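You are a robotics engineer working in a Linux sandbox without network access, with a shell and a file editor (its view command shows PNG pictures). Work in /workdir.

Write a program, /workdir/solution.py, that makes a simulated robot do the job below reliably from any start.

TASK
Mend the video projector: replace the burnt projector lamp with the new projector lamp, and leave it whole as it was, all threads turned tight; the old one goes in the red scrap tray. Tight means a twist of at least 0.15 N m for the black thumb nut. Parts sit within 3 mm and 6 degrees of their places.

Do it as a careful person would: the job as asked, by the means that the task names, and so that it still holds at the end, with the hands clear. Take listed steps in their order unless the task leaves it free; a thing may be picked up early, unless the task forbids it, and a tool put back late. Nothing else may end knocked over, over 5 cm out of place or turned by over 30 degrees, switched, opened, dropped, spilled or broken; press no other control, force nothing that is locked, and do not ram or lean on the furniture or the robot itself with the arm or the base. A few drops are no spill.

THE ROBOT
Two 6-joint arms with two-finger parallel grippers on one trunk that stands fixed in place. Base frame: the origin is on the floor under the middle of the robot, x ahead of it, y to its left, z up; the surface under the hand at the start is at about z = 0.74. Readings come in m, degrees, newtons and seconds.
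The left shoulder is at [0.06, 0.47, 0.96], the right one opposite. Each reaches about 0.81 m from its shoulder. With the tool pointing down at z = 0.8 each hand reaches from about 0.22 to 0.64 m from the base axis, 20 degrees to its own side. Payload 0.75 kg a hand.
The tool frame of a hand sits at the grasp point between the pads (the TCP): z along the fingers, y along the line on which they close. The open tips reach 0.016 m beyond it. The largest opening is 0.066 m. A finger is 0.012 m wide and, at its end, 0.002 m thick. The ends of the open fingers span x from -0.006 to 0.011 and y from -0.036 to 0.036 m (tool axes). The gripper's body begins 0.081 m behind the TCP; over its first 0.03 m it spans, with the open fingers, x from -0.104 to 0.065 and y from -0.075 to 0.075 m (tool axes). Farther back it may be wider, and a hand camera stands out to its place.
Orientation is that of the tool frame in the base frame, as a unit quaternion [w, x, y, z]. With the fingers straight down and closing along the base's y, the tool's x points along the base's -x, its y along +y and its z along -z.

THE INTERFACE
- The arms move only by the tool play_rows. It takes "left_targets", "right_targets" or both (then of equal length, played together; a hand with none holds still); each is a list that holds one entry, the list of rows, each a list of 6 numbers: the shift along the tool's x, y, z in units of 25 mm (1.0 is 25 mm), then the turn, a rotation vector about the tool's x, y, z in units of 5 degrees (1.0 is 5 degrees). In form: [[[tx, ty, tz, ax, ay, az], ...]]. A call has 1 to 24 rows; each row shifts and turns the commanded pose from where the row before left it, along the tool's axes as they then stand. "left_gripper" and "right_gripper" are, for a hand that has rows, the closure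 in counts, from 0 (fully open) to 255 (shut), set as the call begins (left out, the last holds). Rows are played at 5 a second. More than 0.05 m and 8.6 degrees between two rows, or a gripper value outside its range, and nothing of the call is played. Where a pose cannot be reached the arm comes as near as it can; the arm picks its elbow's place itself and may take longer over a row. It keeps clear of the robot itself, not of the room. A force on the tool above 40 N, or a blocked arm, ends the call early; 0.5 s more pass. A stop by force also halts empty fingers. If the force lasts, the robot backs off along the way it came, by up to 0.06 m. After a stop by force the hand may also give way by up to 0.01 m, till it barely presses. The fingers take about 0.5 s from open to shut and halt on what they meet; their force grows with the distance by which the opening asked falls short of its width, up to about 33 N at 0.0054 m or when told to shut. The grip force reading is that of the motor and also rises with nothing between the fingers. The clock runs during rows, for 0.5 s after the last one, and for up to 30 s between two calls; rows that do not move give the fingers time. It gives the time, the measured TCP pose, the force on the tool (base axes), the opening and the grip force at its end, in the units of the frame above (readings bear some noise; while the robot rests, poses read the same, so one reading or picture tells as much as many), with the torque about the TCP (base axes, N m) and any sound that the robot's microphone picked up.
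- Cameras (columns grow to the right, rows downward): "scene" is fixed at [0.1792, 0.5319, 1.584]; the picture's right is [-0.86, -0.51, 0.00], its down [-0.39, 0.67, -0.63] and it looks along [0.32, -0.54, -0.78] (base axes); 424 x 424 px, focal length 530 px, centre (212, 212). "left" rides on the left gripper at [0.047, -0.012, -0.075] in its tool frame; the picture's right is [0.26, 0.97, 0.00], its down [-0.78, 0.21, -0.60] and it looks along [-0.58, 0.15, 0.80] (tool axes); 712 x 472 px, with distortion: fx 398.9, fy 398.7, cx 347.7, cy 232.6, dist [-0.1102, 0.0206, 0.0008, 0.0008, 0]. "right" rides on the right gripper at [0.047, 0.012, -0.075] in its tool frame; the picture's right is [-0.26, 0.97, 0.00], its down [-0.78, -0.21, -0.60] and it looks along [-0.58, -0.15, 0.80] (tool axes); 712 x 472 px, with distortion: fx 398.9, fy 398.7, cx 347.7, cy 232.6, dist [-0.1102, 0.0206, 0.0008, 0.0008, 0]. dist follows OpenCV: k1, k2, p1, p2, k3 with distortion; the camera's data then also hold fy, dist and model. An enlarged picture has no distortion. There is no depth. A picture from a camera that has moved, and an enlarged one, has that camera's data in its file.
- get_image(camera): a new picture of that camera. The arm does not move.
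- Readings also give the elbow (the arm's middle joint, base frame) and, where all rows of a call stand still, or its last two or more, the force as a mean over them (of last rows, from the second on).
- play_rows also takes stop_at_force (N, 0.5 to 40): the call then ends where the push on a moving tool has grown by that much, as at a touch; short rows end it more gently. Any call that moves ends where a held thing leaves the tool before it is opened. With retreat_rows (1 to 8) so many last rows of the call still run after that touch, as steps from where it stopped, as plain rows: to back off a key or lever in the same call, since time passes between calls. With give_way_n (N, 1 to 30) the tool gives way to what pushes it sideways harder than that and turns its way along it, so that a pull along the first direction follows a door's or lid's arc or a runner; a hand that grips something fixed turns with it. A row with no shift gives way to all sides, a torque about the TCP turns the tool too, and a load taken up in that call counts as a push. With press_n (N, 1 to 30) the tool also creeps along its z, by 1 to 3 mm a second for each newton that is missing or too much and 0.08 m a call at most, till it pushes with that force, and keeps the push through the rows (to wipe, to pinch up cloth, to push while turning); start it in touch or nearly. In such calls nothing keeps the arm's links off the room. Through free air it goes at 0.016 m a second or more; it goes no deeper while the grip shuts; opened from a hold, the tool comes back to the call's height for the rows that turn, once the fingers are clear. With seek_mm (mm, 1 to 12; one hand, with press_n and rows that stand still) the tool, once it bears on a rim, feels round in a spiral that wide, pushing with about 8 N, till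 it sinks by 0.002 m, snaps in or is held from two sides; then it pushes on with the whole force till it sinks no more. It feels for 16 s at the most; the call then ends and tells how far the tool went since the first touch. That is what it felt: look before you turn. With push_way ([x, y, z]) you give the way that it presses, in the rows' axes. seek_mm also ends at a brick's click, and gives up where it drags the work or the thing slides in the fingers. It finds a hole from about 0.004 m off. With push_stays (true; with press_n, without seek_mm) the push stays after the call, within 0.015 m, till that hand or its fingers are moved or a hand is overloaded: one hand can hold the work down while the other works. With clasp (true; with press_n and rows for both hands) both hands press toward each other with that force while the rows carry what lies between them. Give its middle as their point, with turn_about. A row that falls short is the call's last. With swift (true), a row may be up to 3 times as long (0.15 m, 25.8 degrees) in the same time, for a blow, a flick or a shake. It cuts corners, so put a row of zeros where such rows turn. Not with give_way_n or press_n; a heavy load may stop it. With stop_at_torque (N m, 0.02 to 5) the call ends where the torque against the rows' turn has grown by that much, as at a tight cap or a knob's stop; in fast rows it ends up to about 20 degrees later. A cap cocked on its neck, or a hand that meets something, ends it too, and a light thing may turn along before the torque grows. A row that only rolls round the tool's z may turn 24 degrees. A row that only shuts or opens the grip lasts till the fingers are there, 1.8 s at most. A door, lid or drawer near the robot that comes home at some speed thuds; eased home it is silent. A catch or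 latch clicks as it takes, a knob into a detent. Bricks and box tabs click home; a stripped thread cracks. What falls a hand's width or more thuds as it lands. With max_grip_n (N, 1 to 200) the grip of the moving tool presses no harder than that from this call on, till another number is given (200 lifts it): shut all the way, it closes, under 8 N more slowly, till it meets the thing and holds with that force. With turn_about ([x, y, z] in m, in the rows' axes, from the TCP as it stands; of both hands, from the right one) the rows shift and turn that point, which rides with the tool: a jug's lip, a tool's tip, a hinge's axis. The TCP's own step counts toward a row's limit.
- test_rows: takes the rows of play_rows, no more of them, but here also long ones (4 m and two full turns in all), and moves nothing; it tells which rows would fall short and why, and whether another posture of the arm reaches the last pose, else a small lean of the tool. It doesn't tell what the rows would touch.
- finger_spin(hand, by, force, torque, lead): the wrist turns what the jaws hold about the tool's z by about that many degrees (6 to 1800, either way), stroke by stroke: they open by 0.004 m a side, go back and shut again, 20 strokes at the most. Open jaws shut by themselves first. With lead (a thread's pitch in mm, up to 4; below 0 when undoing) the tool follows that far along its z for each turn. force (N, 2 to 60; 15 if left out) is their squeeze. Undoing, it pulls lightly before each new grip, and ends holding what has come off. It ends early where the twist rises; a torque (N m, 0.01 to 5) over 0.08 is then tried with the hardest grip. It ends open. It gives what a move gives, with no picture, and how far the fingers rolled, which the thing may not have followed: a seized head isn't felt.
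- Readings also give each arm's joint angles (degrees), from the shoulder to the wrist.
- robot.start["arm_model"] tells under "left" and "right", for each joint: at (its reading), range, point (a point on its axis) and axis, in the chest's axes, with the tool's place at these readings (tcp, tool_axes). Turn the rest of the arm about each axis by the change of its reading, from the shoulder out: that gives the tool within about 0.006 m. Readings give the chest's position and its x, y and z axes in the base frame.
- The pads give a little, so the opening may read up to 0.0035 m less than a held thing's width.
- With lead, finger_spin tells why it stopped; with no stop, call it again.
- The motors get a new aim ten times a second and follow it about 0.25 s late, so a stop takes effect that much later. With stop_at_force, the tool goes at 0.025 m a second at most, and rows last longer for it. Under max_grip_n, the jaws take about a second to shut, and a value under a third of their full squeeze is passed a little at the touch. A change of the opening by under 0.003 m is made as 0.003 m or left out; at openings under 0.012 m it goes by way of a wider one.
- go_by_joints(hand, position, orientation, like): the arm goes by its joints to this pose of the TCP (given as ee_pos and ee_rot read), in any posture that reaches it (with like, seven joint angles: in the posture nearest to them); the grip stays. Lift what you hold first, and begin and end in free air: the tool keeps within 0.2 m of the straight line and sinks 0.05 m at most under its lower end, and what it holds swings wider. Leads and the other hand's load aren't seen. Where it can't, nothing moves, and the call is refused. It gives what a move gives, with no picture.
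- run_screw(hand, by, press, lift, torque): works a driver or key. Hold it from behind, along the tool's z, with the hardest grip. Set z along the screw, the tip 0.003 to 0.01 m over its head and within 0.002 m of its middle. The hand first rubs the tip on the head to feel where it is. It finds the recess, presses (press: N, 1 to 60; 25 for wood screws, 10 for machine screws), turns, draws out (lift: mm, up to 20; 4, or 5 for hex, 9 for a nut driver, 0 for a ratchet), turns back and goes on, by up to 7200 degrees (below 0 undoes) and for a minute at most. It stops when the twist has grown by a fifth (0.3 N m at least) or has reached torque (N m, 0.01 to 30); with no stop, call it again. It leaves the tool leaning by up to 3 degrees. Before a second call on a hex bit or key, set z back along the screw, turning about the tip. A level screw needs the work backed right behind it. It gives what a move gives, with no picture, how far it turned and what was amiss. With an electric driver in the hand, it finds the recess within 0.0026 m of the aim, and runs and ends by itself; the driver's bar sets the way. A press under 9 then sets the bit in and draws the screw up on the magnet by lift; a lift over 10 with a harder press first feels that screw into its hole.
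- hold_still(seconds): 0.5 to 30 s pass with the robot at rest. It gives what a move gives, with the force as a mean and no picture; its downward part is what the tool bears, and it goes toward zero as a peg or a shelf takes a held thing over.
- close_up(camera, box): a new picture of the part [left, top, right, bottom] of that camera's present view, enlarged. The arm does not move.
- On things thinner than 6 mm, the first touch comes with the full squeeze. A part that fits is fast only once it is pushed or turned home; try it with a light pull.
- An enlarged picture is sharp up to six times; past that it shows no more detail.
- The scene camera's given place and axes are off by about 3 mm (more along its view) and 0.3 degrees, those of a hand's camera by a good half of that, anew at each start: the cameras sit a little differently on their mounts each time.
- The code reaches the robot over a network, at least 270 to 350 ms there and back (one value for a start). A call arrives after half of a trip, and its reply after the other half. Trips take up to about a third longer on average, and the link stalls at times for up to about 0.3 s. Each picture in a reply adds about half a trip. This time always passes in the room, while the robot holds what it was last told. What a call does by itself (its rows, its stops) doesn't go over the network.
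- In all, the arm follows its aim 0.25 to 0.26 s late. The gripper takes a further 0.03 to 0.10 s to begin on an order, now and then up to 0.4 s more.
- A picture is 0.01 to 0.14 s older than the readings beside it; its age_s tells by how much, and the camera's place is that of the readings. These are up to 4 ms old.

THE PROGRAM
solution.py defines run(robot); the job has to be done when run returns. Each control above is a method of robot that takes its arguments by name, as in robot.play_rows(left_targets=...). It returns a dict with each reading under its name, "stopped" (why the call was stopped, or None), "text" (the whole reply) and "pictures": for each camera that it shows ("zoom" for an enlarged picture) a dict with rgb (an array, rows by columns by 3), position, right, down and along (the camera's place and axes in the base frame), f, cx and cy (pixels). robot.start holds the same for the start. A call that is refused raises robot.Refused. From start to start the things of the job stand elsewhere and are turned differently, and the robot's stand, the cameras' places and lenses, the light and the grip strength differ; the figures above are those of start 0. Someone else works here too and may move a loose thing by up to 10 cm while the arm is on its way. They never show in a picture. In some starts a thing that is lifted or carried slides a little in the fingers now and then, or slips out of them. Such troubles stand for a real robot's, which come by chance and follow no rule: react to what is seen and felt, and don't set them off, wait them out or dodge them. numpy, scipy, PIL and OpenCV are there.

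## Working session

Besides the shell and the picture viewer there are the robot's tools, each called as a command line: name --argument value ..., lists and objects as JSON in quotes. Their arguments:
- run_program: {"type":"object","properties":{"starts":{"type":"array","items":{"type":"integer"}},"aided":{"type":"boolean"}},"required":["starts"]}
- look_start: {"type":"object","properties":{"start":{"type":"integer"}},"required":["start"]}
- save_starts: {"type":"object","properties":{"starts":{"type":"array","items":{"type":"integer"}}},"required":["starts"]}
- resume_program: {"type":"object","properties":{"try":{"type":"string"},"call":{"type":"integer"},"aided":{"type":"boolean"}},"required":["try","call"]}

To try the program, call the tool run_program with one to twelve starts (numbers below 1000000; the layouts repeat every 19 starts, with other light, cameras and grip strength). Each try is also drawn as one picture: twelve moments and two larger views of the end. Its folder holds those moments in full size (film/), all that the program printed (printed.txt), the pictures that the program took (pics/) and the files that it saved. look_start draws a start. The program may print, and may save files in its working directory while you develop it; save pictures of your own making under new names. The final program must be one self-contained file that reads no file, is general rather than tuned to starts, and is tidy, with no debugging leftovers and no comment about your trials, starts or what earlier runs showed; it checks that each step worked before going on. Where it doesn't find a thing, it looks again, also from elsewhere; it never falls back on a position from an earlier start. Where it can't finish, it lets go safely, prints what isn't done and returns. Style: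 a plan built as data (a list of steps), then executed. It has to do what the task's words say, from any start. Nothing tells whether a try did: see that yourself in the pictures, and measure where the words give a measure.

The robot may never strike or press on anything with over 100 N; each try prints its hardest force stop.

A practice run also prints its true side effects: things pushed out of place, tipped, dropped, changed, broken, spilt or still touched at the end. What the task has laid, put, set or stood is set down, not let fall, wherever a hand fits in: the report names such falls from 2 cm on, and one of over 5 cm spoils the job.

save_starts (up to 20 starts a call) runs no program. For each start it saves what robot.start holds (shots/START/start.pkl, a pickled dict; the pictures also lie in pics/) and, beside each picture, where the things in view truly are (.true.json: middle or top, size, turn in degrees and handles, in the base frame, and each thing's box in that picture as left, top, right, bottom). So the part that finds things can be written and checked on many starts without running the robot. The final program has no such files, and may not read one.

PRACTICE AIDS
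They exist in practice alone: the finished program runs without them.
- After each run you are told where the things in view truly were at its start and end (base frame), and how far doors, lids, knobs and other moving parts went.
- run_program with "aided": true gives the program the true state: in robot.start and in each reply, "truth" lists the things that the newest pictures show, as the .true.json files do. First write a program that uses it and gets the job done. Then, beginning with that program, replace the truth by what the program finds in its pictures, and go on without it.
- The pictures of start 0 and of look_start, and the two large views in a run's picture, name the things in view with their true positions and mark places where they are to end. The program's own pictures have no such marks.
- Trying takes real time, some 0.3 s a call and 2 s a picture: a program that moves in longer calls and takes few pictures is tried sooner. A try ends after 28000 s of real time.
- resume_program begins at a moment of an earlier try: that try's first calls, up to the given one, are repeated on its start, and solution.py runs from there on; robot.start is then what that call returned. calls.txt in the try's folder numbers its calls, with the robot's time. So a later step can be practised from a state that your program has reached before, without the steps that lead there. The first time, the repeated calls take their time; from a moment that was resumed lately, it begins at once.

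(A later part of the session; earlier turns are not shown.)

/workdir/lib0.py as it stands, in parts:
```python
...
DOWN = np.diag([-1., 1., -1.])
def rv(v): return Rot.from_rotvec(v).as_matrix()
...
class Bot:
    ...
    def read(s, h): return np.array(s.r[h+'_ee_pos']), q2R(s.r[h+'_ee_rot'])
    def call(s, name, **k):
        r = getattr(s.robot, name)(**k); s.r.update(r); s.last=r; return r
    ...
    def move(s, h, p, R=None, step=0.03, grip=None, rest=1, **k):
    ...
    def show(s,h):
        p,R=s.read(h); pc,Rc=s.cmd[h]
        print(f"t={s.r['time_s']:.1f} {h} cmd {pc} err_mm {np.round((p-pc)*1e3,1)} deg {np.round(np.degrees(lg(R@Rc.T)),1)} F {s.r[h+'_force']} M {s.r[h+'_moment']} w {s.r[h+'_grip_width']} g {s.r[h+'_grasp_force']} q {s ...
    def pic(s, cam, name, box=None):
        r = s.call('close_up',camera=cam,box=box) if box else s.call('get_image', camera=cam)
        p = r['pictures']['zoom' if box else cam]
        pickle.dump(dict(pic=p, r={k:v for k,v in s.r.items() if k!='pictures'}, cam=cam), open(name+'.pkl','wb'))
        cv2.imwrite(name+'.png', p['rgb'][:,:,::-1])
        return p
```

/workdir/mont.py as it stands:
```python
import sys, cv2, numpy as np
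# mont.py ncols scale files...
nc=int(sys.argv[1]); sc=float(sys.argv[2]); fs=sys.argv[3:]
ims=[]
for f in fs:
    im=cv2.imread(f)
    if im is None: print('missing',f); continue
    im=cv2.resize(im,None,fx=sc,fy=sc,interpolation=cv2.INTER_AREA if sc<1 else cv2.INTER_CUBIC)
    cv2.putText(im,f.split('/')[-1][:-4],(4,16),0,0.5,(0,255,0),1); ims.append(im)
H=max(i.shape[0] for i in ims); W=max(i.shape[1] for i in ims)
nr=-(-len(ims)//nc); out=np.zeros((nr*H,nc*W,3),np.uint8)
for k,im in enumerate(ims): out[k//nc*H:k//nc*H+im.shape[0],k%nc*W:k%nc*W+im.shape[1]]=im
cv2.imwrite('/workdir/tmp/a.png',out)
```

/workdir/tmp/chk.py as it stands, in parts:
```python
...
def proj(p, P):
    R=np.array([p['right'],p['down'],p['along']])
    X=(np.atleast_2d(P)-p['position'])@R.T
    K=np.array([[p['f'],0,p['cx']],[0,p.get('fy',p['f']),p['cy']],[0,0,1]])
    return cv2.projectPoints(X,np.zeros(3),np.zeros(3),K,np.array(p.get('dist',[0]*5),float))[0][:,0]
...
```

View /workdir/tmp/a.png

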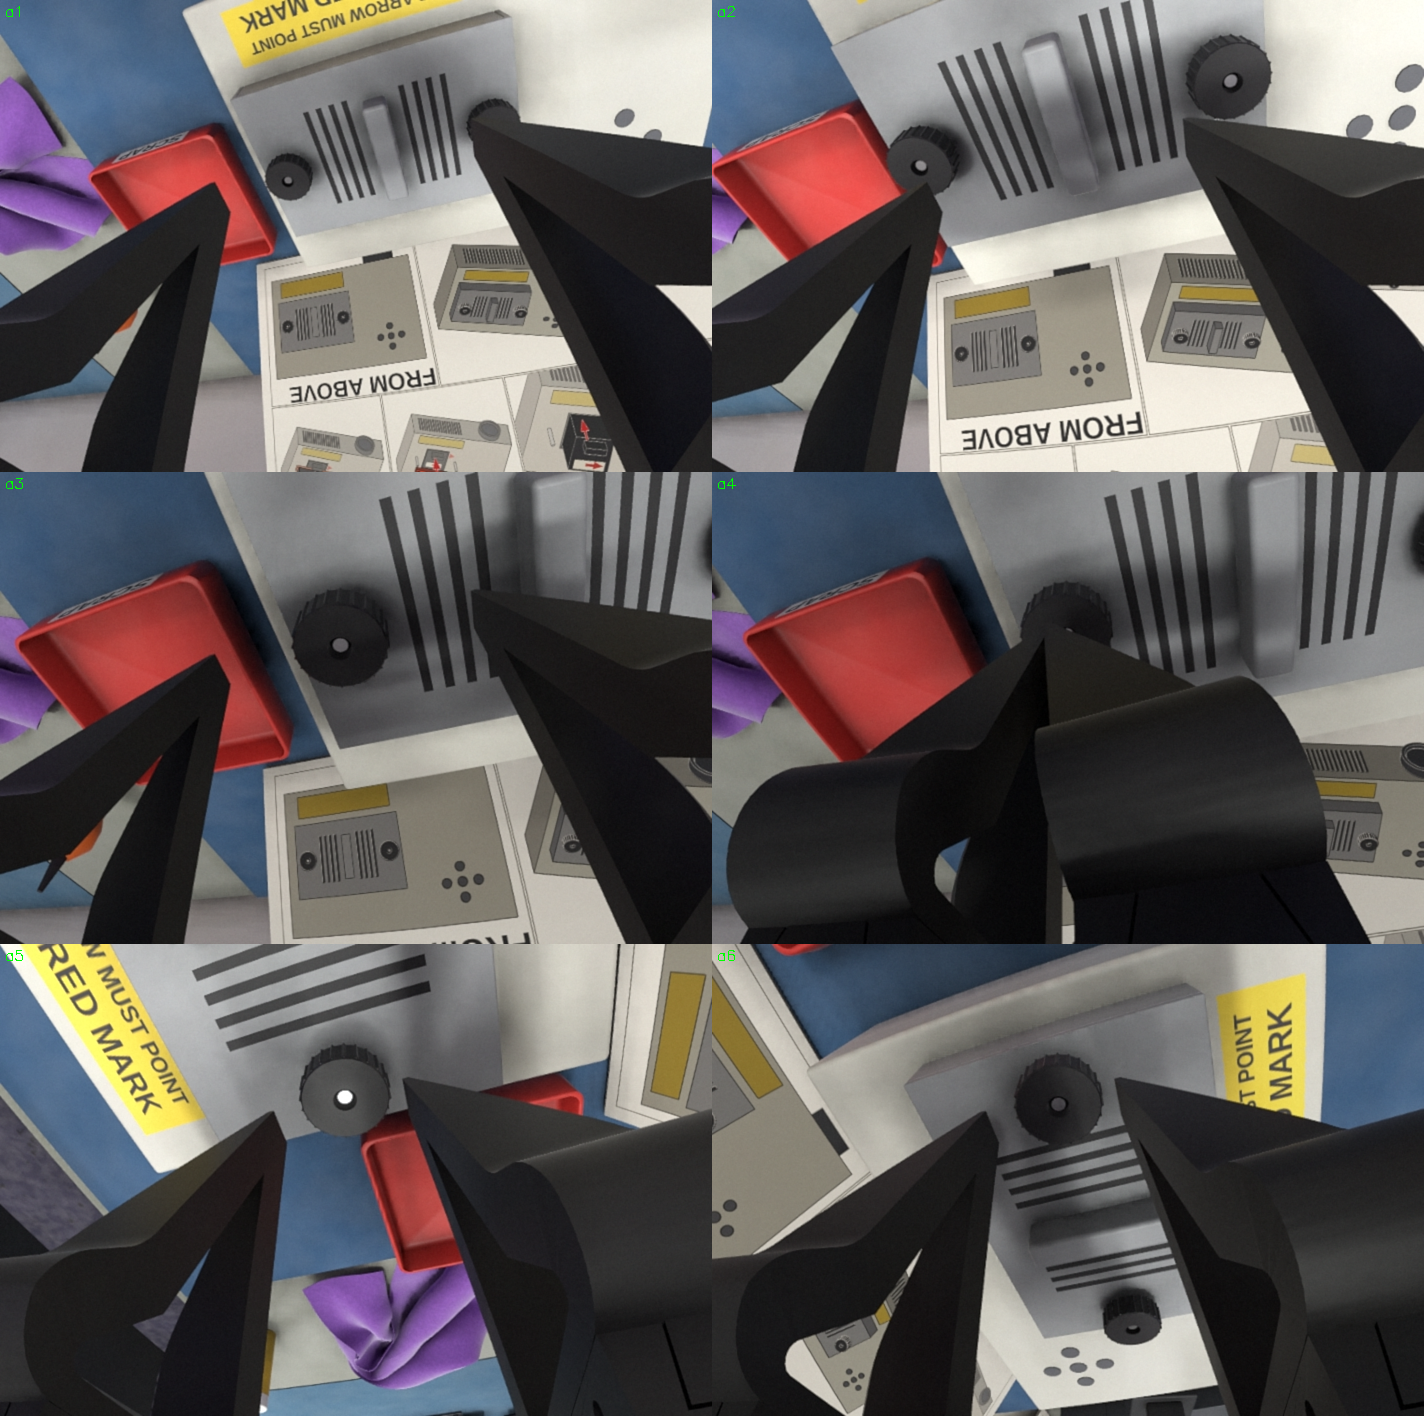

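```bash
cd /workdir; cat > dv.py <<'EOF'
import pickle, json, numpy as np, cv2
from scipy.spatial.transform import Rotation as Rot
np.set_printoptions(precision=4, suppress=True, linewidth=150)
def loadj(base):
    p=json.load(open(base+'.json')); p={k:(np.array(v) if isinstance(v,list) else v) for k,v in p.items()}
    p['rgb']=cv2.imread(base+'.png')[:,:,::-1]; return p
def Kd(p): return np.array([[p['f'],0,p['cx']],[0,p.get('fy',p['f']),p['cy']],[0,0,1]]), np.array(p.get('dist',[0]*5),float)
def camR(p):
    U,_,V=np.linalg.svd(np.array([p['right'],p['down'],p['along']])); return U@V
def proj(p, P):
    X=(np.atleast_2d(P)-p['position'])@camR(p).T
    K,d=Kd(p); x=X[:,0]/X[:,2]; y=X[:,1]/X[:,2]; r2=x*x+y*y; k=1+d[0]*r2+d[1]*r2*r2
    return np.c_[K[0,0]*(x*k+2*d[2]*x*y+d[3]*(r2+2*x*x))+K[0,2],K[1,1]*(y*k+d[2]*(r2+2*y*y)+2*d[3]*x*y)+K[1,2]]
def rect(p,c,z,hx,hy,s=5,grid=10):
    # picture: up=+x, left=+y ; s px/mm
    xs=c[0]+(hx-np.arange(int(2*hx*s))/s)*1e-3; ys=c[1]+(hy-np.arange(int(2*hy*s))/s)*1e-3
    X,Y=np.meshgrid(xs,ys,indexing='ij'); u=proj(p,np.c_[X.ravel(),Y.ravel(),np.full(X.size,z)]).astype(np.float32)
    im=cv2.remap(np.ascontiguousarray(p['rgb'][:,:,::-1]),u[:,0].reshape(X.shape),u[:,1].reshape(X.shape),cv2.INTER_CUBIC)
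    if grid:
        for g in range(-hx//grid*grid,hx+1,grid):
            r=int((hx-g)*s); cv2.line(im,(0,r),(12,r),(0,255,0),1); cv2.putText(im,str(g),(14,r+4),0,0.35,(0,255,0),1)
        for g in range(-hy//grid*grid,hy+1,grid):
            r=int((hy-g)*s); cv2.line(im,(r,0),(r,12),(0,255,0),1); cv2.putText(im,str(g),(r-8,24),0,0.35,(0,255,0),1)
    return im
EOF
python3 -c "
from dv import *
p=loadj('runs/002_start8/pics/009_zoom')
cv2.imwrite('tmp/a.png',rect(p,(0.447,-0.035),0.851,60,85,7))
"
```

```text
(no output)
```

View /workdir/tmp/a.png

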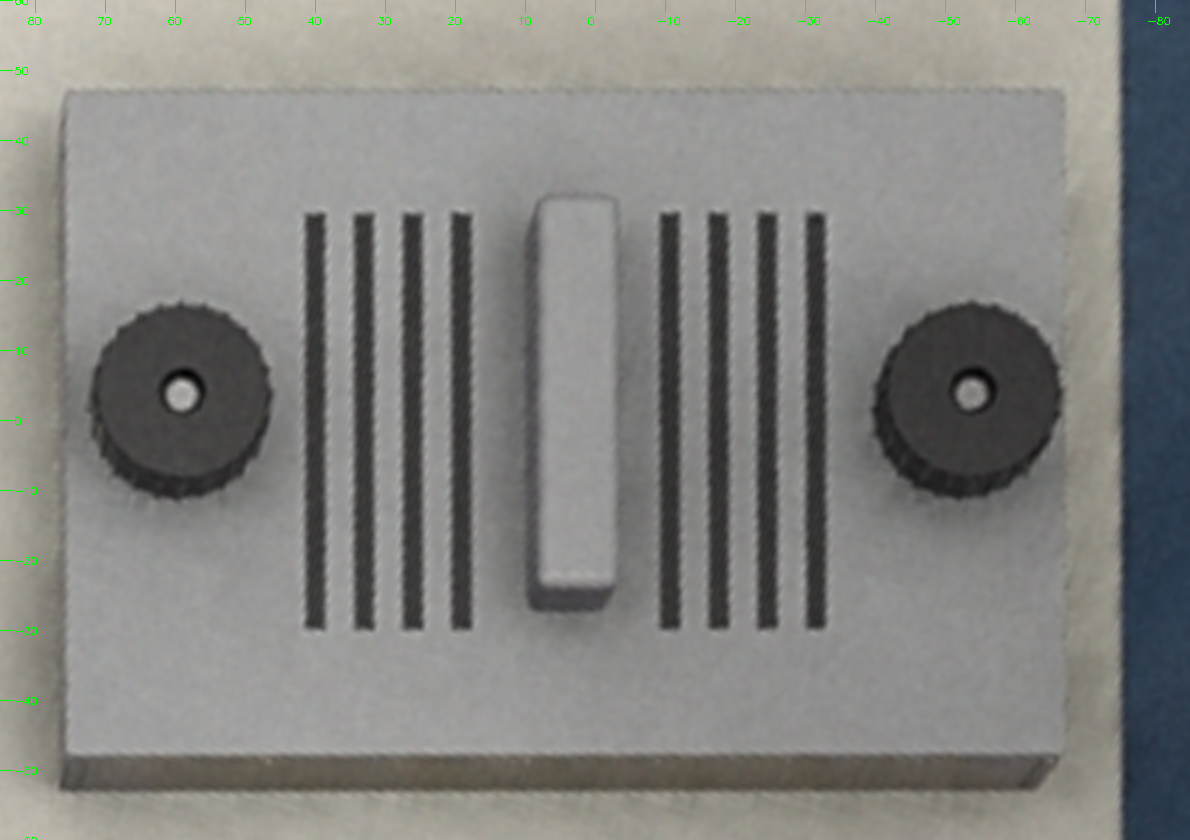

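```bash
cd /workdir; python3 -c "
from dv import *
rows=[]
for h in ['left','right']:
  ims=[]
  for i in range(19):
    im=cv2.imread(f'shots/{i}/pics/000_{h}.png'); ims.append(im)
  A=np.array(ims).astype(float)
  g=A.mean(3); m=(g<60).mean(0)
  rows.append(np.hstack([A.mean(0),np.dstack([m*255]*3)]))
cv2.imwrite('tmp/a.png',np.vstack(rows))
"

```

```text
[ WARN:0@1.198] global loadsave.cpp:1063 imwrite_ Unsupported depth image for selected encoder is fallbacked to CV_8U.
```

View /workdir/tmp/a.png

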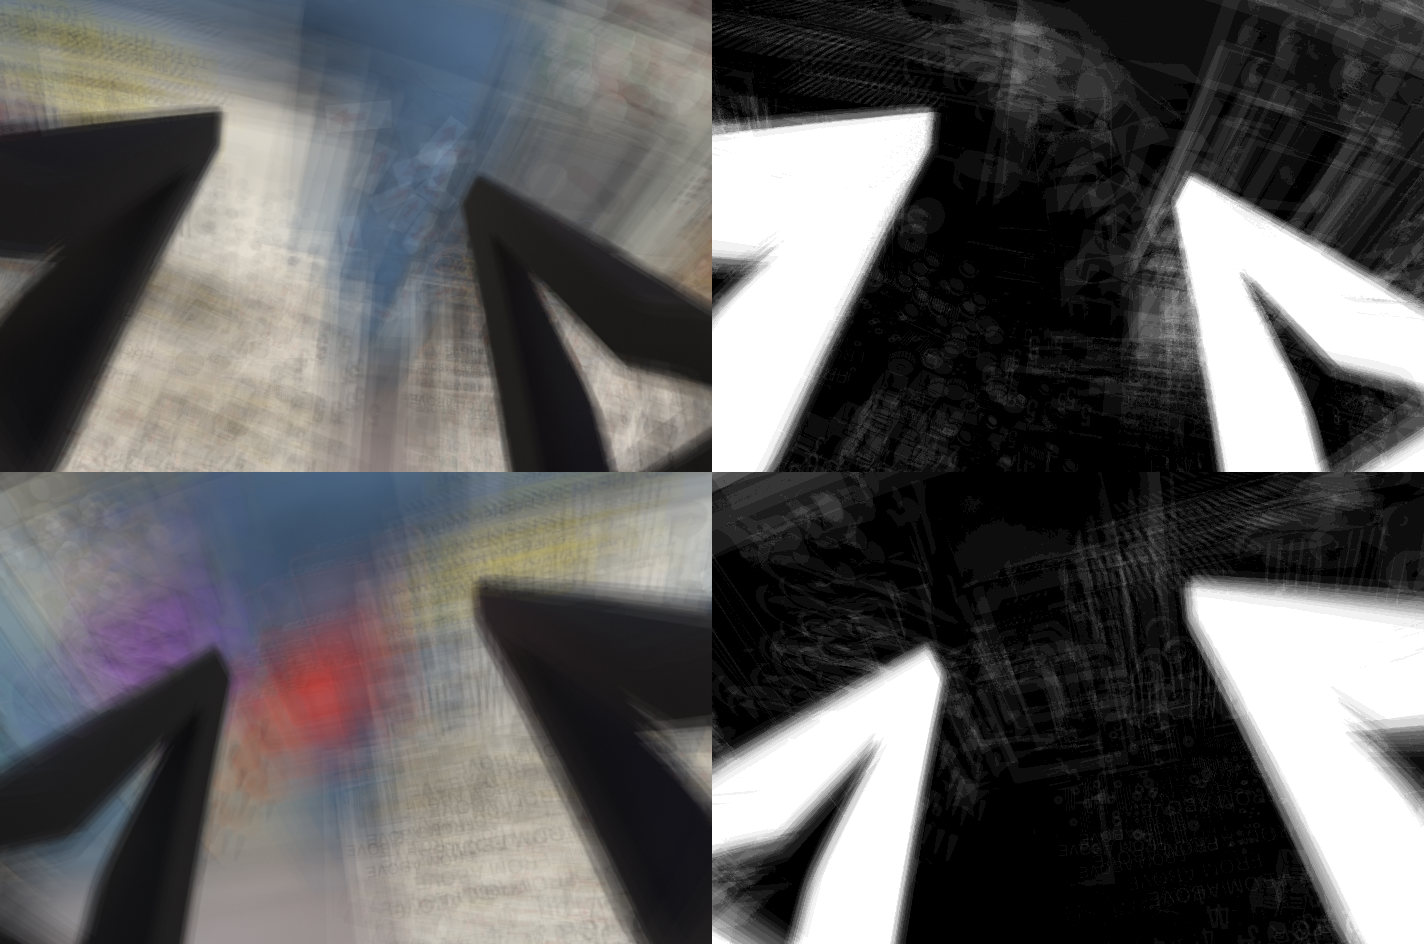

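```bash
cd /workdir; cat > vis0.py <<'EOF'
import numpy as np, cv2
from scipy.spatial.transform import Rotation as Rot
def pose(p=(0,0,0),R=np.eye(3)):
    T=np.eye(4); T[:3,:3]=R; T[:3,3]=p; return T
def inv(T): return pose(-T[:3,:3].T@T[:3,3],T[:3,:3].T)
def app(T,P): return np.asarray(P)@T[:3,:3].T+T[:3,3]
def ex(d): return pose(d[:3],Rot.from_rotvec(d[3:]).as_matrix())
def lo(T): return np.r_[T[:3,3],Rot.from_matrix(T[:3,:3]).as_rotvec()]
class View:
    def __init__(s,p):
        s.rgb=p['rgb']; s.h,s.w=s.rgb.shape[:2]
        s.f=np.array([p['f'],p.get('fy',p['f'])]); s.c=np.array([p['cx'],p['cy']]); s.d=np.array(p.get('dist',np.zeros(5)),float)
        U,_,V=np.linalg.svd(np.array([p['right'],p['down'],p['along']]).T); s.T=pose(p['position'],U@V)
        s.L=np.log(cv2.GaussianBlur(s.rgb.astype(np.float32),(0,0),0.8)+12)
    def px(s,X):
        z=np.maximum(X[...,2],1e-3); x=np.clip(X[...,0]/z,-2,2); y=np.clip(X[...,1]/z,-2,2); r=x*x+y*y; k1,k2,p1,p2,_=s.d; k=1+k1*r+k2*r*r
        return np.stack([x*k+2*p1*x*y+p2*(r+2*x*x),y*k+p1*(r+2*y*y)+2*p2*x*y],-1)*s.f+s.c
    def ray(s,u):
        K=np.array([[s.f[0],0,s.c[0]],[0,s.f[1],s.c[1]],[0,0,1]])
        x=cv2.undistortPointsIter(np.asarray(u,float).reshape(-1,1,2),K,s.d,None,None,(3,30,1e-9))[:,0]
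        return np.c_[x,np.ones(len(x))]
def samp(im,u):
    u=u.astype(np.float32); return cv2.remap(im,u[...,0],u[...,1],cv2.INTER_LINEAR,borderMode=cv2.BORDER_REPLICATE)
def seg(a,b,dark,step=2.0):
    a=np.array(a,float);b=np.array(b,float); n=max(1,int(np.linalg.norm(b-a)/step)); t=(b-a)/np.linalg.norm(b-a)
    return [np.r_[(a+(b-a)*(i+.5)/n)*1e-3,t,dark] for i in range(n)]
def rectm(x0,x1,y0,y1,z,sg=1,step=2.0):
    return seg((x0,y0,z),(x1,y0,z),(0,sg,0),step)+seg((x0,y1,z),(x1,y1,z),(0,-sg,0),step)+seg((x0,y0,z),(x0,y1,z),(sg,0,0),step)+seg((x1,y0,z),(x1,y1,z),(-sg,0,0),step)
COV=[]
for y in (-36,-29,-22,-15,15,22,29,36): COV+=rectm(-30,30,y-1.5,y+1.5,0,1,3)
COV+=rectm(-48,48,-72,72,0,0,3)
COV=np.array(COV)
def prj(v,Tco,M):
    X=app(Tco,M[:,:3]); u=v.px(X); t=v.px(X+1e-4*M[:,3:6]@Tco[:3,:3].T)-u; t/=np.linalg.norm(t,axis=1)[:,None]+1e-12
    n=np.c_[-t[:,1],t[:,0]]; d=v.px(X+1e-4*M[:,6:9]@Tco[:3,:3].T)-u; sg=np.sign((n*d).sum(1))
    n[sg>0]*=-1
    ok=(X[:,2]>0.02)&(u[:,0]>3)&(u[:,1]>3)&(u[:,0]<v.w-4)&(u[:,1]<v.h-4)
    return X,u,n,np.abs(sg),ok
def coarse(v,Tco,M,rad=44):
    g=cv2.GaussianBlur(v.L.mean(2),(0,0),1.5); gx=cv2.Sobel(g,cv2.CV_32F,1,0)/8; gy=cv2.Sobel(g,cv2.CV_32F,0,1)/8
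    m=np.hypot(gx,gy)+0.02; G=np.dstack([gx/m,gy/m]); best=(-1,)
    sh=np.mgrid[-rad:rad+1:2,-rad:rad+1:2].reshape(2,-1).T
    c=Tco[:3,3]
    for a in (-6,-4,-2,0,2,4,6):
      for sc in (0.94,1,1.06):
        T=Tco@ex([0,0,0,0,0,np.radians(a)]); T[:3,3]*=sc
        X,u,n,pol,ok=prj(v,T,M[::2]); u,n,pol=u[ok],n[ok],pol[ok]
        r=(samp(G,u[None]+sh[:,None])*n).sum(2); r=np.where(pol>0,r,np.abs(r)).sum(1)/len(u); k=r.argmax()
        if r[k]>best[0]:
            u0=v.px(X[ok].mean(0)); a0,a1=v.ray([u0,u0+sh[k]]); T=T.copy(); T[:3,3]+=(a1-a0)*X[ok].mean(0)[2]; best=(r[k],T)
    return best[1]
def refine(v,Tco,M,ranges=(8,6,4,3,2,2,2)):
    g=v.L.mean(2)
    for R in ranges:
        X,u,n,pol,ok=prj(v,Tco,M); X,u,n,pol,P=X[ok],u[ok],n[ok],pol[ok],M[ok,:3]
        s=np.arange(-R-1,R+1.01,0.5); pr=samp(np.exp(g),u[:,None]+s[None,:,None]*n[:,None]); d=(pr[:,2:]-pr[:,:-2])/pr.mean(1)[:,None]; d=np.where(pol[:,None]>0,d,np.abs(d))
        k=np.clip(d.argmax(1),1,d.shape[1]-2); i=np.arange(len(k)); a,b,c=d[i,k-1],d[i,k],d[i,k+1]
        off=s[k+1]+0.5*np.clip(0.5*(a-c)/np.minimum(a-2*b+c,-1e-9),-1,1); w0=(b>0.04)&(b>=a)&(b>=c)
        J=np.stack([((v.px(app(Tco@ex(e*1e-5),P))-u)*n).sum(1)/1e-5 for e in np.eye(6)],1); dx=np.zeros(6)
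        for _ in range(6):
            w=w0/(1+((off-J@dx)/(0.15*R+0.1))**2); dx=np.linalg.solve(J.T@(J*w[:,None])+np.diag([1e3]*3+[1e1]*3),J.T@(w*off))
        Tco=Tco@ex(dx)
    res=off-J@dx
    return Tco,(w0&(np.abs(res)<1)).mean(),np.median(np.abs(res[w0]))
def draw(v,Tco,M,im=None,col=(0,255,0)):
    im=v.rgb[:,:,::-1].copy() if im is None else im
    X,u,n,pol,ok=prj(v,Tco,M)
    for a in u[ok]: cv2.circle(im,(int(a[0]*16),int(a[1]*16)),8,col,-1,cv2.LINE_AA,4)
    return im
EOF
cat > tmp/t.py <<'EOF'
import sys; sys.path.insert(0,'/workdir')
from vis0 import *; import pickle
np.set_printoptions(precision=2,suppress=True)
ims=[]
for n in range(1,7):
    d=pickle.load(open(f'runs/003_start3/a{n}.pkl','rb')); v=View(d['pic']); W=pose((0.447,-0.135,0.851))
    q=d['r']['right_ee_rot']; Tt=pose(d['r']['right_ee_pos'],Rot.from_quat([*q[1:],q[0]]).as_matrix())
    T=coarse(v,inv(v.T)@W,COV); T,a,b=refine(v,T,COV)
    Tc=W@inv(T); Ttrue=Tc@inv(v.T)@Tt
    print(n,a,b,'dp',(Ttrue[:3,3]-Tt[:3,3])*1e3,'drot',np.degrees(lo(Ttrue@inv(Tt))[3:]),'in tool',lo(inv(Tt)@Ttrue)*[1e3,1e3,1e3,57.3,57.3,57.3])
    ims.append(draw(v,T,COV))
cv2.imwrite('tmp/a.png',np.vstack([np.hstack(ims[i*2:i*2+2]) for i in range(3)]))
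EOF
python3 tmp/t.py
```

```text
1 0.8366935483870968 0.10850897125615172 dp [ 0.89  0.09 -2.12] drot [-1.75 -1.72 -2.28] in tool [-0.91  0.1   2.12  1.73 -1.7   2.31]
2 0.8883928571428571 0.11688101365881806 dp [ 0.83  0.41 -1.71] drot [-1.77 -1.79 -2.09] in tool [-0.84  0.42  1.7   1.76 -1.77  2.12]
3 0.7592592592592593 0.08934603953245204 dp [ 0.68  0.07 -1.44] drot [-2.03 -1.46 -1.82] in tool [-0.69  0.08  1.43  2.01 -1.45  1.86]
4 0.841688654353562 0.0978888081502189 dp [ 0.76  0.17 -1.43] drot [-1.97 -1.47 -1.89] in tool [-0.79  0.19  1.41  1.93 -1.44  1.95]
5 0.7524752475247525 0.06328567028085949 dp [ 2.88  0.29 -1.43] drot [-2.17 -1.09 -1.82] in tool [ 0.28  2.9   1.38 -1.06 -2.16  1.86]
6 0.6310483870967742 0.09598614145665199 dp [ 0.55 -2.28 -1.45] drot [-1.64 -1.32 -1.89] in tool [ 2.26 -0.59  1.47  1.31  1.6   1.93]
```

```bash
cd /workdir; cat > e1.py <<'EOF'
RE=rv(np.radians([-1.95,-1.4,-1.85])); DP=np.array([1.7,-1.0,-1.4])*1e-3
def go(b,h,p,R,n=3,**k):
    p=np.array(p)-DP; R=RE.T@R
    b.move(h,p+[0,0,0.004],rv(np.radians([0.5,-0.6,0]))@R,**k)
    for i in range(n):
        pm,Rm=b.read(h)
        if np.linalg.norm(p-pm)<0.0007: break
        b.move(h,b.cmd[h][0]+(p-pm),R@Rm.T@b.cmd[h][1],rest=0)
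def run(robot):
    b=Bot(robot); h='right'
    go(b,h,[0.447,-0.191,0.90],DOWN,grip=90)
    go(b,h,[0.447,-0.191,0.870],DOWN,n=4)
    b.pic(h,'a1')
    for i in range(3):
        r=b.call('finger_spin',hand=h,by=-1800,lead=-1.0,force=20); print(r['text'].split('chest axes')[-1], r['stopped']); print([l for l in r['text'].split('\n') if not l.startswith(('left','right','chest'))]); b.show(h)
        b.pic(h,f'b{i}')
        if r['right_grip_width']<0.027: break
EOF
cat lib0.py e1.py > solution.py
```

```text
(no output)
```

run_program --starts '[3]'

```text
start 3: the program ran to its end; ended at 215 s after 16 calls; force stops 0; side effects: none; picture: runs/004_start3/film.png
truly, at the start (base frame, m): new projector lamp middle [0.457, 0.156, 0.786], turned -14.0 degrees; grey lamp cover middle [0.447, -0.135, 0.848], turned -90.0 degrees; black thumb nut middle [0.447, -0.079, 0.858], turned -90.0 degrees; black thumb nut middle [0.447, -0.191, 0.858], turned -90.0 degrees; red scrap tray top [0.497, -0.325, 0.756], turned 90.0 degrees; video projector middle [0.439, -0.08, 0.807], turned -90.0 degrees; red scrap tray middle [0.497, -0.325, 0.766], turned -90.0 degrees; green polish jar middle [0.272, 0.262, 0.769], turned -90.0 degrees; blue screen spray middle [0.272, -0.44, 0.795], turned -90.0 degrees; red screen brush middle [0.268, 0.322, 0.785], turned -90.0 degrees; blue job board middle [0.507, -0.09, 0.746], turned -90.0 degrees; yellow swab tube middle [0.268, -0.498, 0.78], turned -90.0 degrees; purple screen cloth middle [0.413, -0.5, 0.759], its own corners [[0.345, -0.41, 0.759], [0.418, -0.492, 0.741], [0.466, -0.546, 0.741], [0.441, -0.397, 0.74]], 24% lying open; projector leaflet middle [0.682, -0.09, 0.885], turned -90.0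 degrees; orange dust blower middle [0.582, -0.455, 0.792], turned -90.0 degrees
truly, at the end (base frame, m): new projector lamp middle [0.457, 0.156, 0.786], turned -14.0 degrees; grey lamp cover middle [0.447, -0.135, 0.848], turned -90.0 degrees; black thumb nut middle [0.447, -0.079, 0.858], turned -90.0 degrees; black thumb nut middle [0.447, -0.191, 0.859], turned -157.0 degrees; red scrap tray top [0.497, -0.325, 0.756], turned 90.0 degrees; video projector middle [0.439, -0.08, 0.807], turned -90.0 degrees; blue job board middle [0.507, -0.09, 0.746], turned -90.0 degrees; red scrap tray middle [0.497, -0.325, 0.766], turned -90.0 degrees; projector leaflet middle [0.682, -0.09, 0.885], turned -90.0 degrees; orange dust blower middle [0.582, -0.455, 0.792], turned -90.0 degrees; purple screen cloth middle [0.413, -0.5, 0.759], its own corners [[0.345, -0.41, 0.759], [0.418, -0.492, 0.741], [0.466, -0.546, 0.741], [0.441, -0.397, 0.74]], 24% lying open; green polish jar middle [0.272, 0.262, 0.769], turned -90.0 degrees; red screen brush middle [0.268, 0.322, 0.785], turned -90.0 degrees
 0.4487 -0.1899  0.9007] err_mm [-3.   0.9  0.8] deg [-0.3  0.2 -0. ] F [-5.7, -4.5, -1.5] M [0.0, 0.0, -0.08] w 0.0429 g 0.1 q [35.1, 27.9, 0.0, 80.9, 2.6, 71.3, 32.3]
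t=4.6 right cmd [ 0.4483 -0.1909  0.9006] err_mm [-2.1  2.1  0.8] deg [-0.2  0.1 -0.1] F [-3.1, -1.7, 0.5] M [-0.05, 0.02, -0.07] w 0.0429 g 0.1 q [35.1, 27.9, 0.0, 80.8, 2.6, 71.2, 32.3]
t=5.7 right cmd [ 0.4474 -0.1921  0.9006] err_mm [-0.7  2.6  0.8] deg [-0.  -0.1 -0.1] F [-0.3, 1.3, 0.1] M [-0.08, 0.03, -0.06] w 0.0429 g 0.0 q [34.9, 27.9, 0.0, 80.8, 2.6, 71.2, 32.1]
t=7.0 right cmd [ 0.4453 -0.19    0.8754] err_mm [3.2 1.2 5. ] deg [ 0.3 -0.6 -0. ] F [0.9, 1.2, 2.2] M [-0.05, 0.08, 0.0] w 0.0429 g 0.0 q [34.9, 29.0, 0.0, 83.3, 2.6, 66.4, 32.1]
t=8.1 right cmd [ 0.4421 -0.1912  0.8664] err_mm [3.7 0.8 5.7] deg [ 0.4 -0.7 -0.2] F [0.9, 0.2, 1.9] M [-0.02, -0.04, 0.05] w 0.0429 g 0.1 q [34.9, 29.8, 0.0, 83.6, 2.6, 66.5, 32.1]
t=9.3 right cmd [ 0.4416 -0.1908  0.8657] err_mm [3.5 0.2 4.7] deg [ 0.4 -0.7 -0.3] F [1.3, 0.5, 1.2] M [-0.05, 0.02, 0.04] w 0.0429 g 0.0 q [34.9, 29.9, 0.0, 83.8, 2.7, 66.4, 32.1]
t=10.4 right cmd [ 0.4418 -0.1902  0.8667] err_mm [ 3.3 -0.8  3.5] deg [ 0.4 -0.9 -0.3] F [0.2, -0.6, 0.9] M [0.02, 0.02, -0.01] w 0.0429 g 0.0 q [34.9, 29.9, 0.0, 83.8, 2.6, 66.4, 32.1]
t=11.6 right cmd [ 0.442  -0.1892  0.8679] err_mm [ 0.4 -2.8  0.3] deg [-0.1 -0.1 -0.4] F [-6.2, -4.0, -0.7] M [0.01, -0.1, -0.03] w 0.0429 g 0.1 q [35.0, 30.1, 0.0, 83.8, 2.7, 67.1, 32.1]
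: [[1.0, 0.0, 0.0], [0.0, 1.0, 0.0], [0.0, 0.0, 1.0]]
fingers rolled: -158.0
strokes: 5 None
['time_s: 77.7', 'fingers rolled: -158.0', 'strokes: 5']
t=77.7 right cmd [ 0.442  -0.1892  0.8679] err_mm [8.7 2.  0.4] deg [  -6.3    3.7 -152.7] F [-1.6, -0.7, 0.4] M [0.03, -0.07, -0.01] w 0.0656 g 0.0 q [34.9, 32.0, 0.0, 80.6, 2.6, 68.6, -175.4]
: [[1.0, 0.0, 0.0], [0.0, 1.0, 0.0], [0.0, 0.0, 1.0]]
fingers rolled: -3.0
strokes: 3 None
['time_s: 150.0', 'fingers rolled: -3.0', 'strokes: 3']
t=150.0 right cmd [ 0.442  -0.1892  0.8679] err_mm [8.4 3.1 7. ] deg [  -6.3    3.1 -178.7] F [-2.2, -2.0, 0.7] M [0.04, -0.07, -0.06] w 0.066 g 0.0 q [35.5, 31.5, 0.0, 80.0, 1.5, 69.6, -148.5]
: [[1.0, 0.0, 0.0], [0.0, 1.0, 0.0], [0.0, 0.0, 1.0]]
fingers rolled: -127.0
strokes: 3 None
['time_s: 214.5', 'fingers rolled: -127.0', 'strokes: 3']
t=214.5 right cmd [ 0.442  -0.1892  0.8679] err_mm [-2.9 -4.2  1. ] deg [  -5.9    1.9 -178.9] F [-2.3, -2.9, -0.1] M [-0.08, 0.03, -0.03] w 0.066 g 0.1 q [35.9, 29.6, 0.0, 84.4, 0.6, 67.3, -147.6]
```

```bash
cd /workdir; cat runs/004_start3/calls.txt | tail -8;  python3 mont.py 2 0.8 runs/004_start3/a1.png runs/004_start3/b?.png; ls runs/004_start3/film
```

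```text
9 11.6 s play_rows
10 12.0 s get_image
11 77.7 s finger_spin
12 78.0 s get_image
13 150.0 s finger_spin
14 150.3 s get_image
15 214.5 s finger_spin
16 214.9 s get_image
00_0s.png
01_6s.png
02_6s.png
03_12s.png
04_12s.png
05_78s.png
06_78s.png
07_150s.png
08_150s.png
09_214s.png
10_214s.png
11_215s.png
```

View /workdir/tmp/a.png

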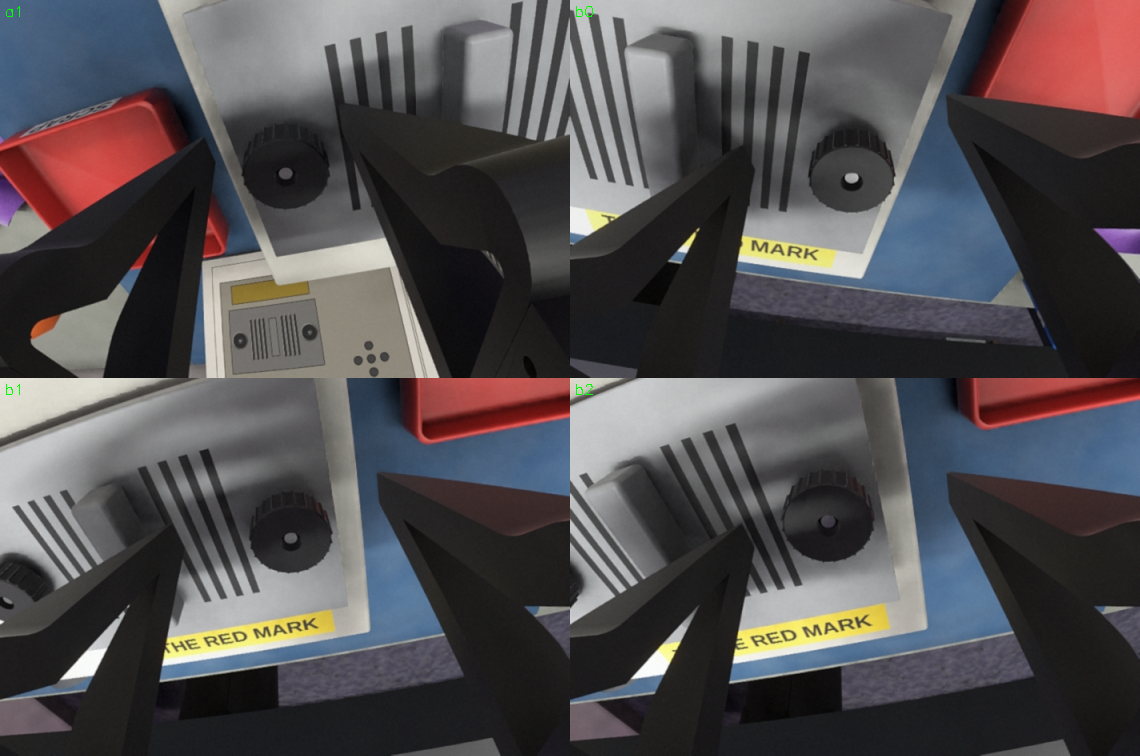

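View /workdir/runs/004_start3/film.png

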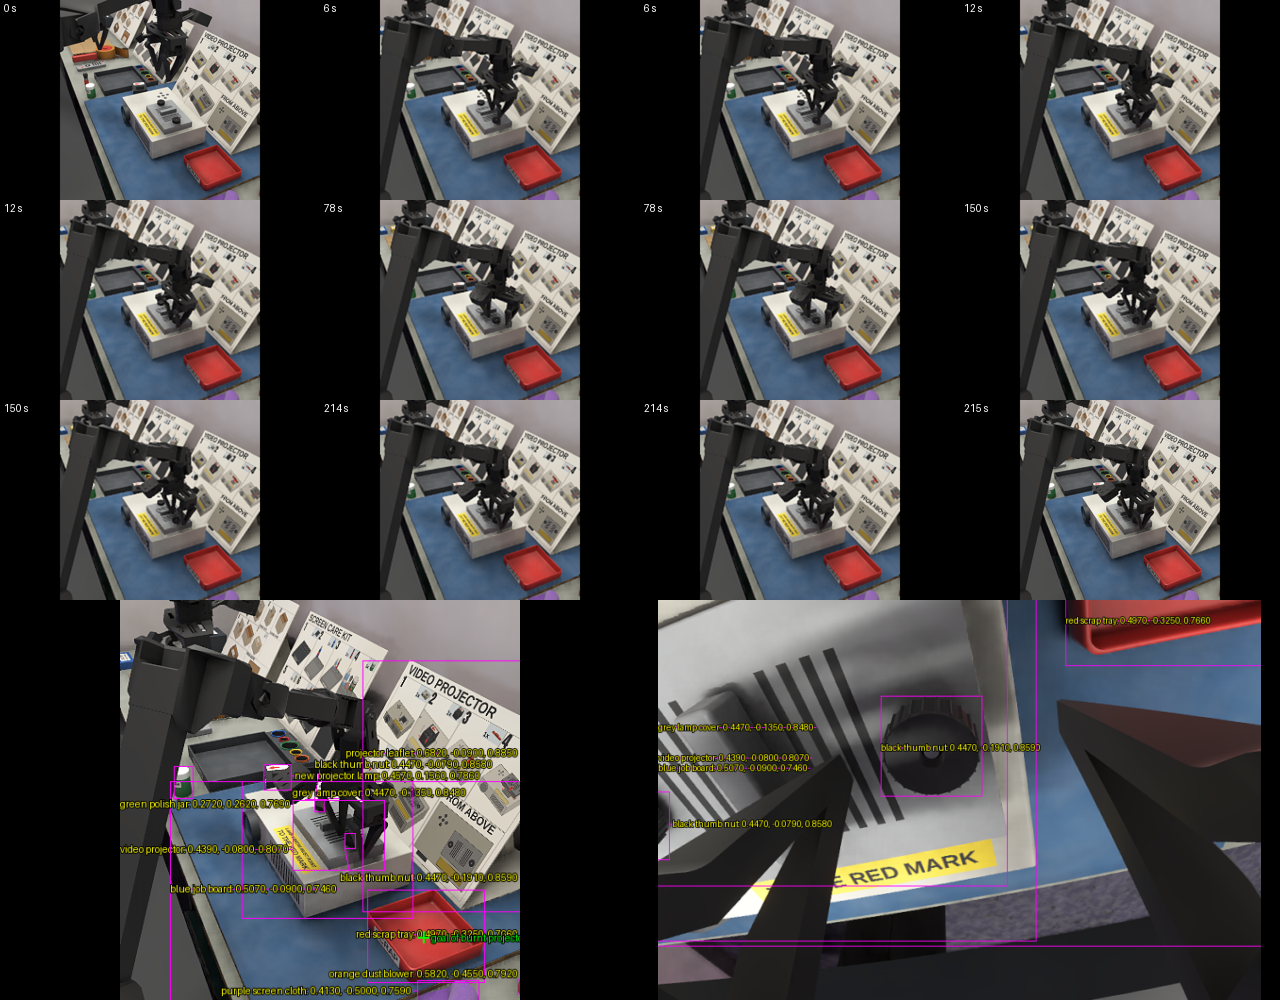

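```bash
cd /workdir; cat > kin0.py <<'EOF'
J6=[0,1,3,4,5,6]
class Kin:
    def __init__(s,m,chest):
        s.at=np.radians(m['at'])[J6]; s.pt=np.array(m['point'])[J6]+chest; ax=np.array(m['axis'])[J6]; s.ax=ax/np.linalg.norm(ax,axis=1)[:,None]
        U,_,V=np.linalg.svd(np.array(m['tool_axes']).T); s.T0=pose(np.array(m['tcp'])+chest,U@V); s.rng=np.radians(m['range'])[J6]
    def fk(s,q,jac=False):
        T=np.eye(4); A=[];P=[]
        for a,p,d in zip(s.ax,s.pt,q-s.at):
            A.append(T[:3,:3]@a); P.append(app(T,p)); R=cv2.Rodrigues(a*d)[0]; T=T@pose(p-R@p,R)
        T=T@s.T0
        if jac: return T,np.vstack([np.cross(A,T[:3,3]-np.array(P)).T,np.array(A).T])
        return T
    def ik(s,T,q):
        q=q.copy()
        for i in range(60):
            F,J=s.fk(q,True); e=np.r_[T[:3,3]-F[:3,3],Rot.from_matrix(T[:3,:3]@F[:3,:3].T).as_rotvec()]
            if np.abs(e).max()<1e-6: break
            d=np.linalg.solve(J.T@J+1e-7*np.eye(6),J.T@e); q+=d/max(1,np.abs(d).max()/0.3)
        return q
EOF
cat > e1.py <<'EOF'
import json
def run(robot):
    b=Bot(robot); h='right'; K=Kin(robot.start['arm_model'][h],np.array([0,0,0.96])); L=[]
    def qm(): return K.ik(pose(*b.read(h)),np.radians(b.r[h+'_joint angles'])[J6])
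    for P in ([0.40,-0.25,0.92],[0.447,-0.05,0.92]):
        b.move(h,P,DOWN); q0=K.ik(pose(*b.cmd[h]),qm()); T=pose(*b.cmd[h])
        for a in [1.5,1.2,0.9,0.6,0.3,0,-0.3,-0.6,-0.9,-1.2,-1.5,-1.2,-0.9,-0.6,-0.3,0,0.3,0.6,0.9,1.2,1.5,-1.5,1.5,0]:
            q=q0+np.radians(a)*np.array([1,1,-1,1,1,1]); T=K.fk(q)
            b.move(h,T[:3,3],T[:3,:3],rest=0)
            F=np.r_[b.r[h+'_force'],b.r[h+'_moment']]; tau=K.fk(qm(),True)[1].T@F
            L.append([a,*np.degrees(q-qm()),*tau,*(np.degrees(qm())-np.array(b.r[h+'_joint angles'])[J6])])
    np.savetxt('L.txt',L,'%6.2f')
EOF
cat lib0.py vis0.py kin0.py e1.py > solution.py
```

```text
(no output)
```

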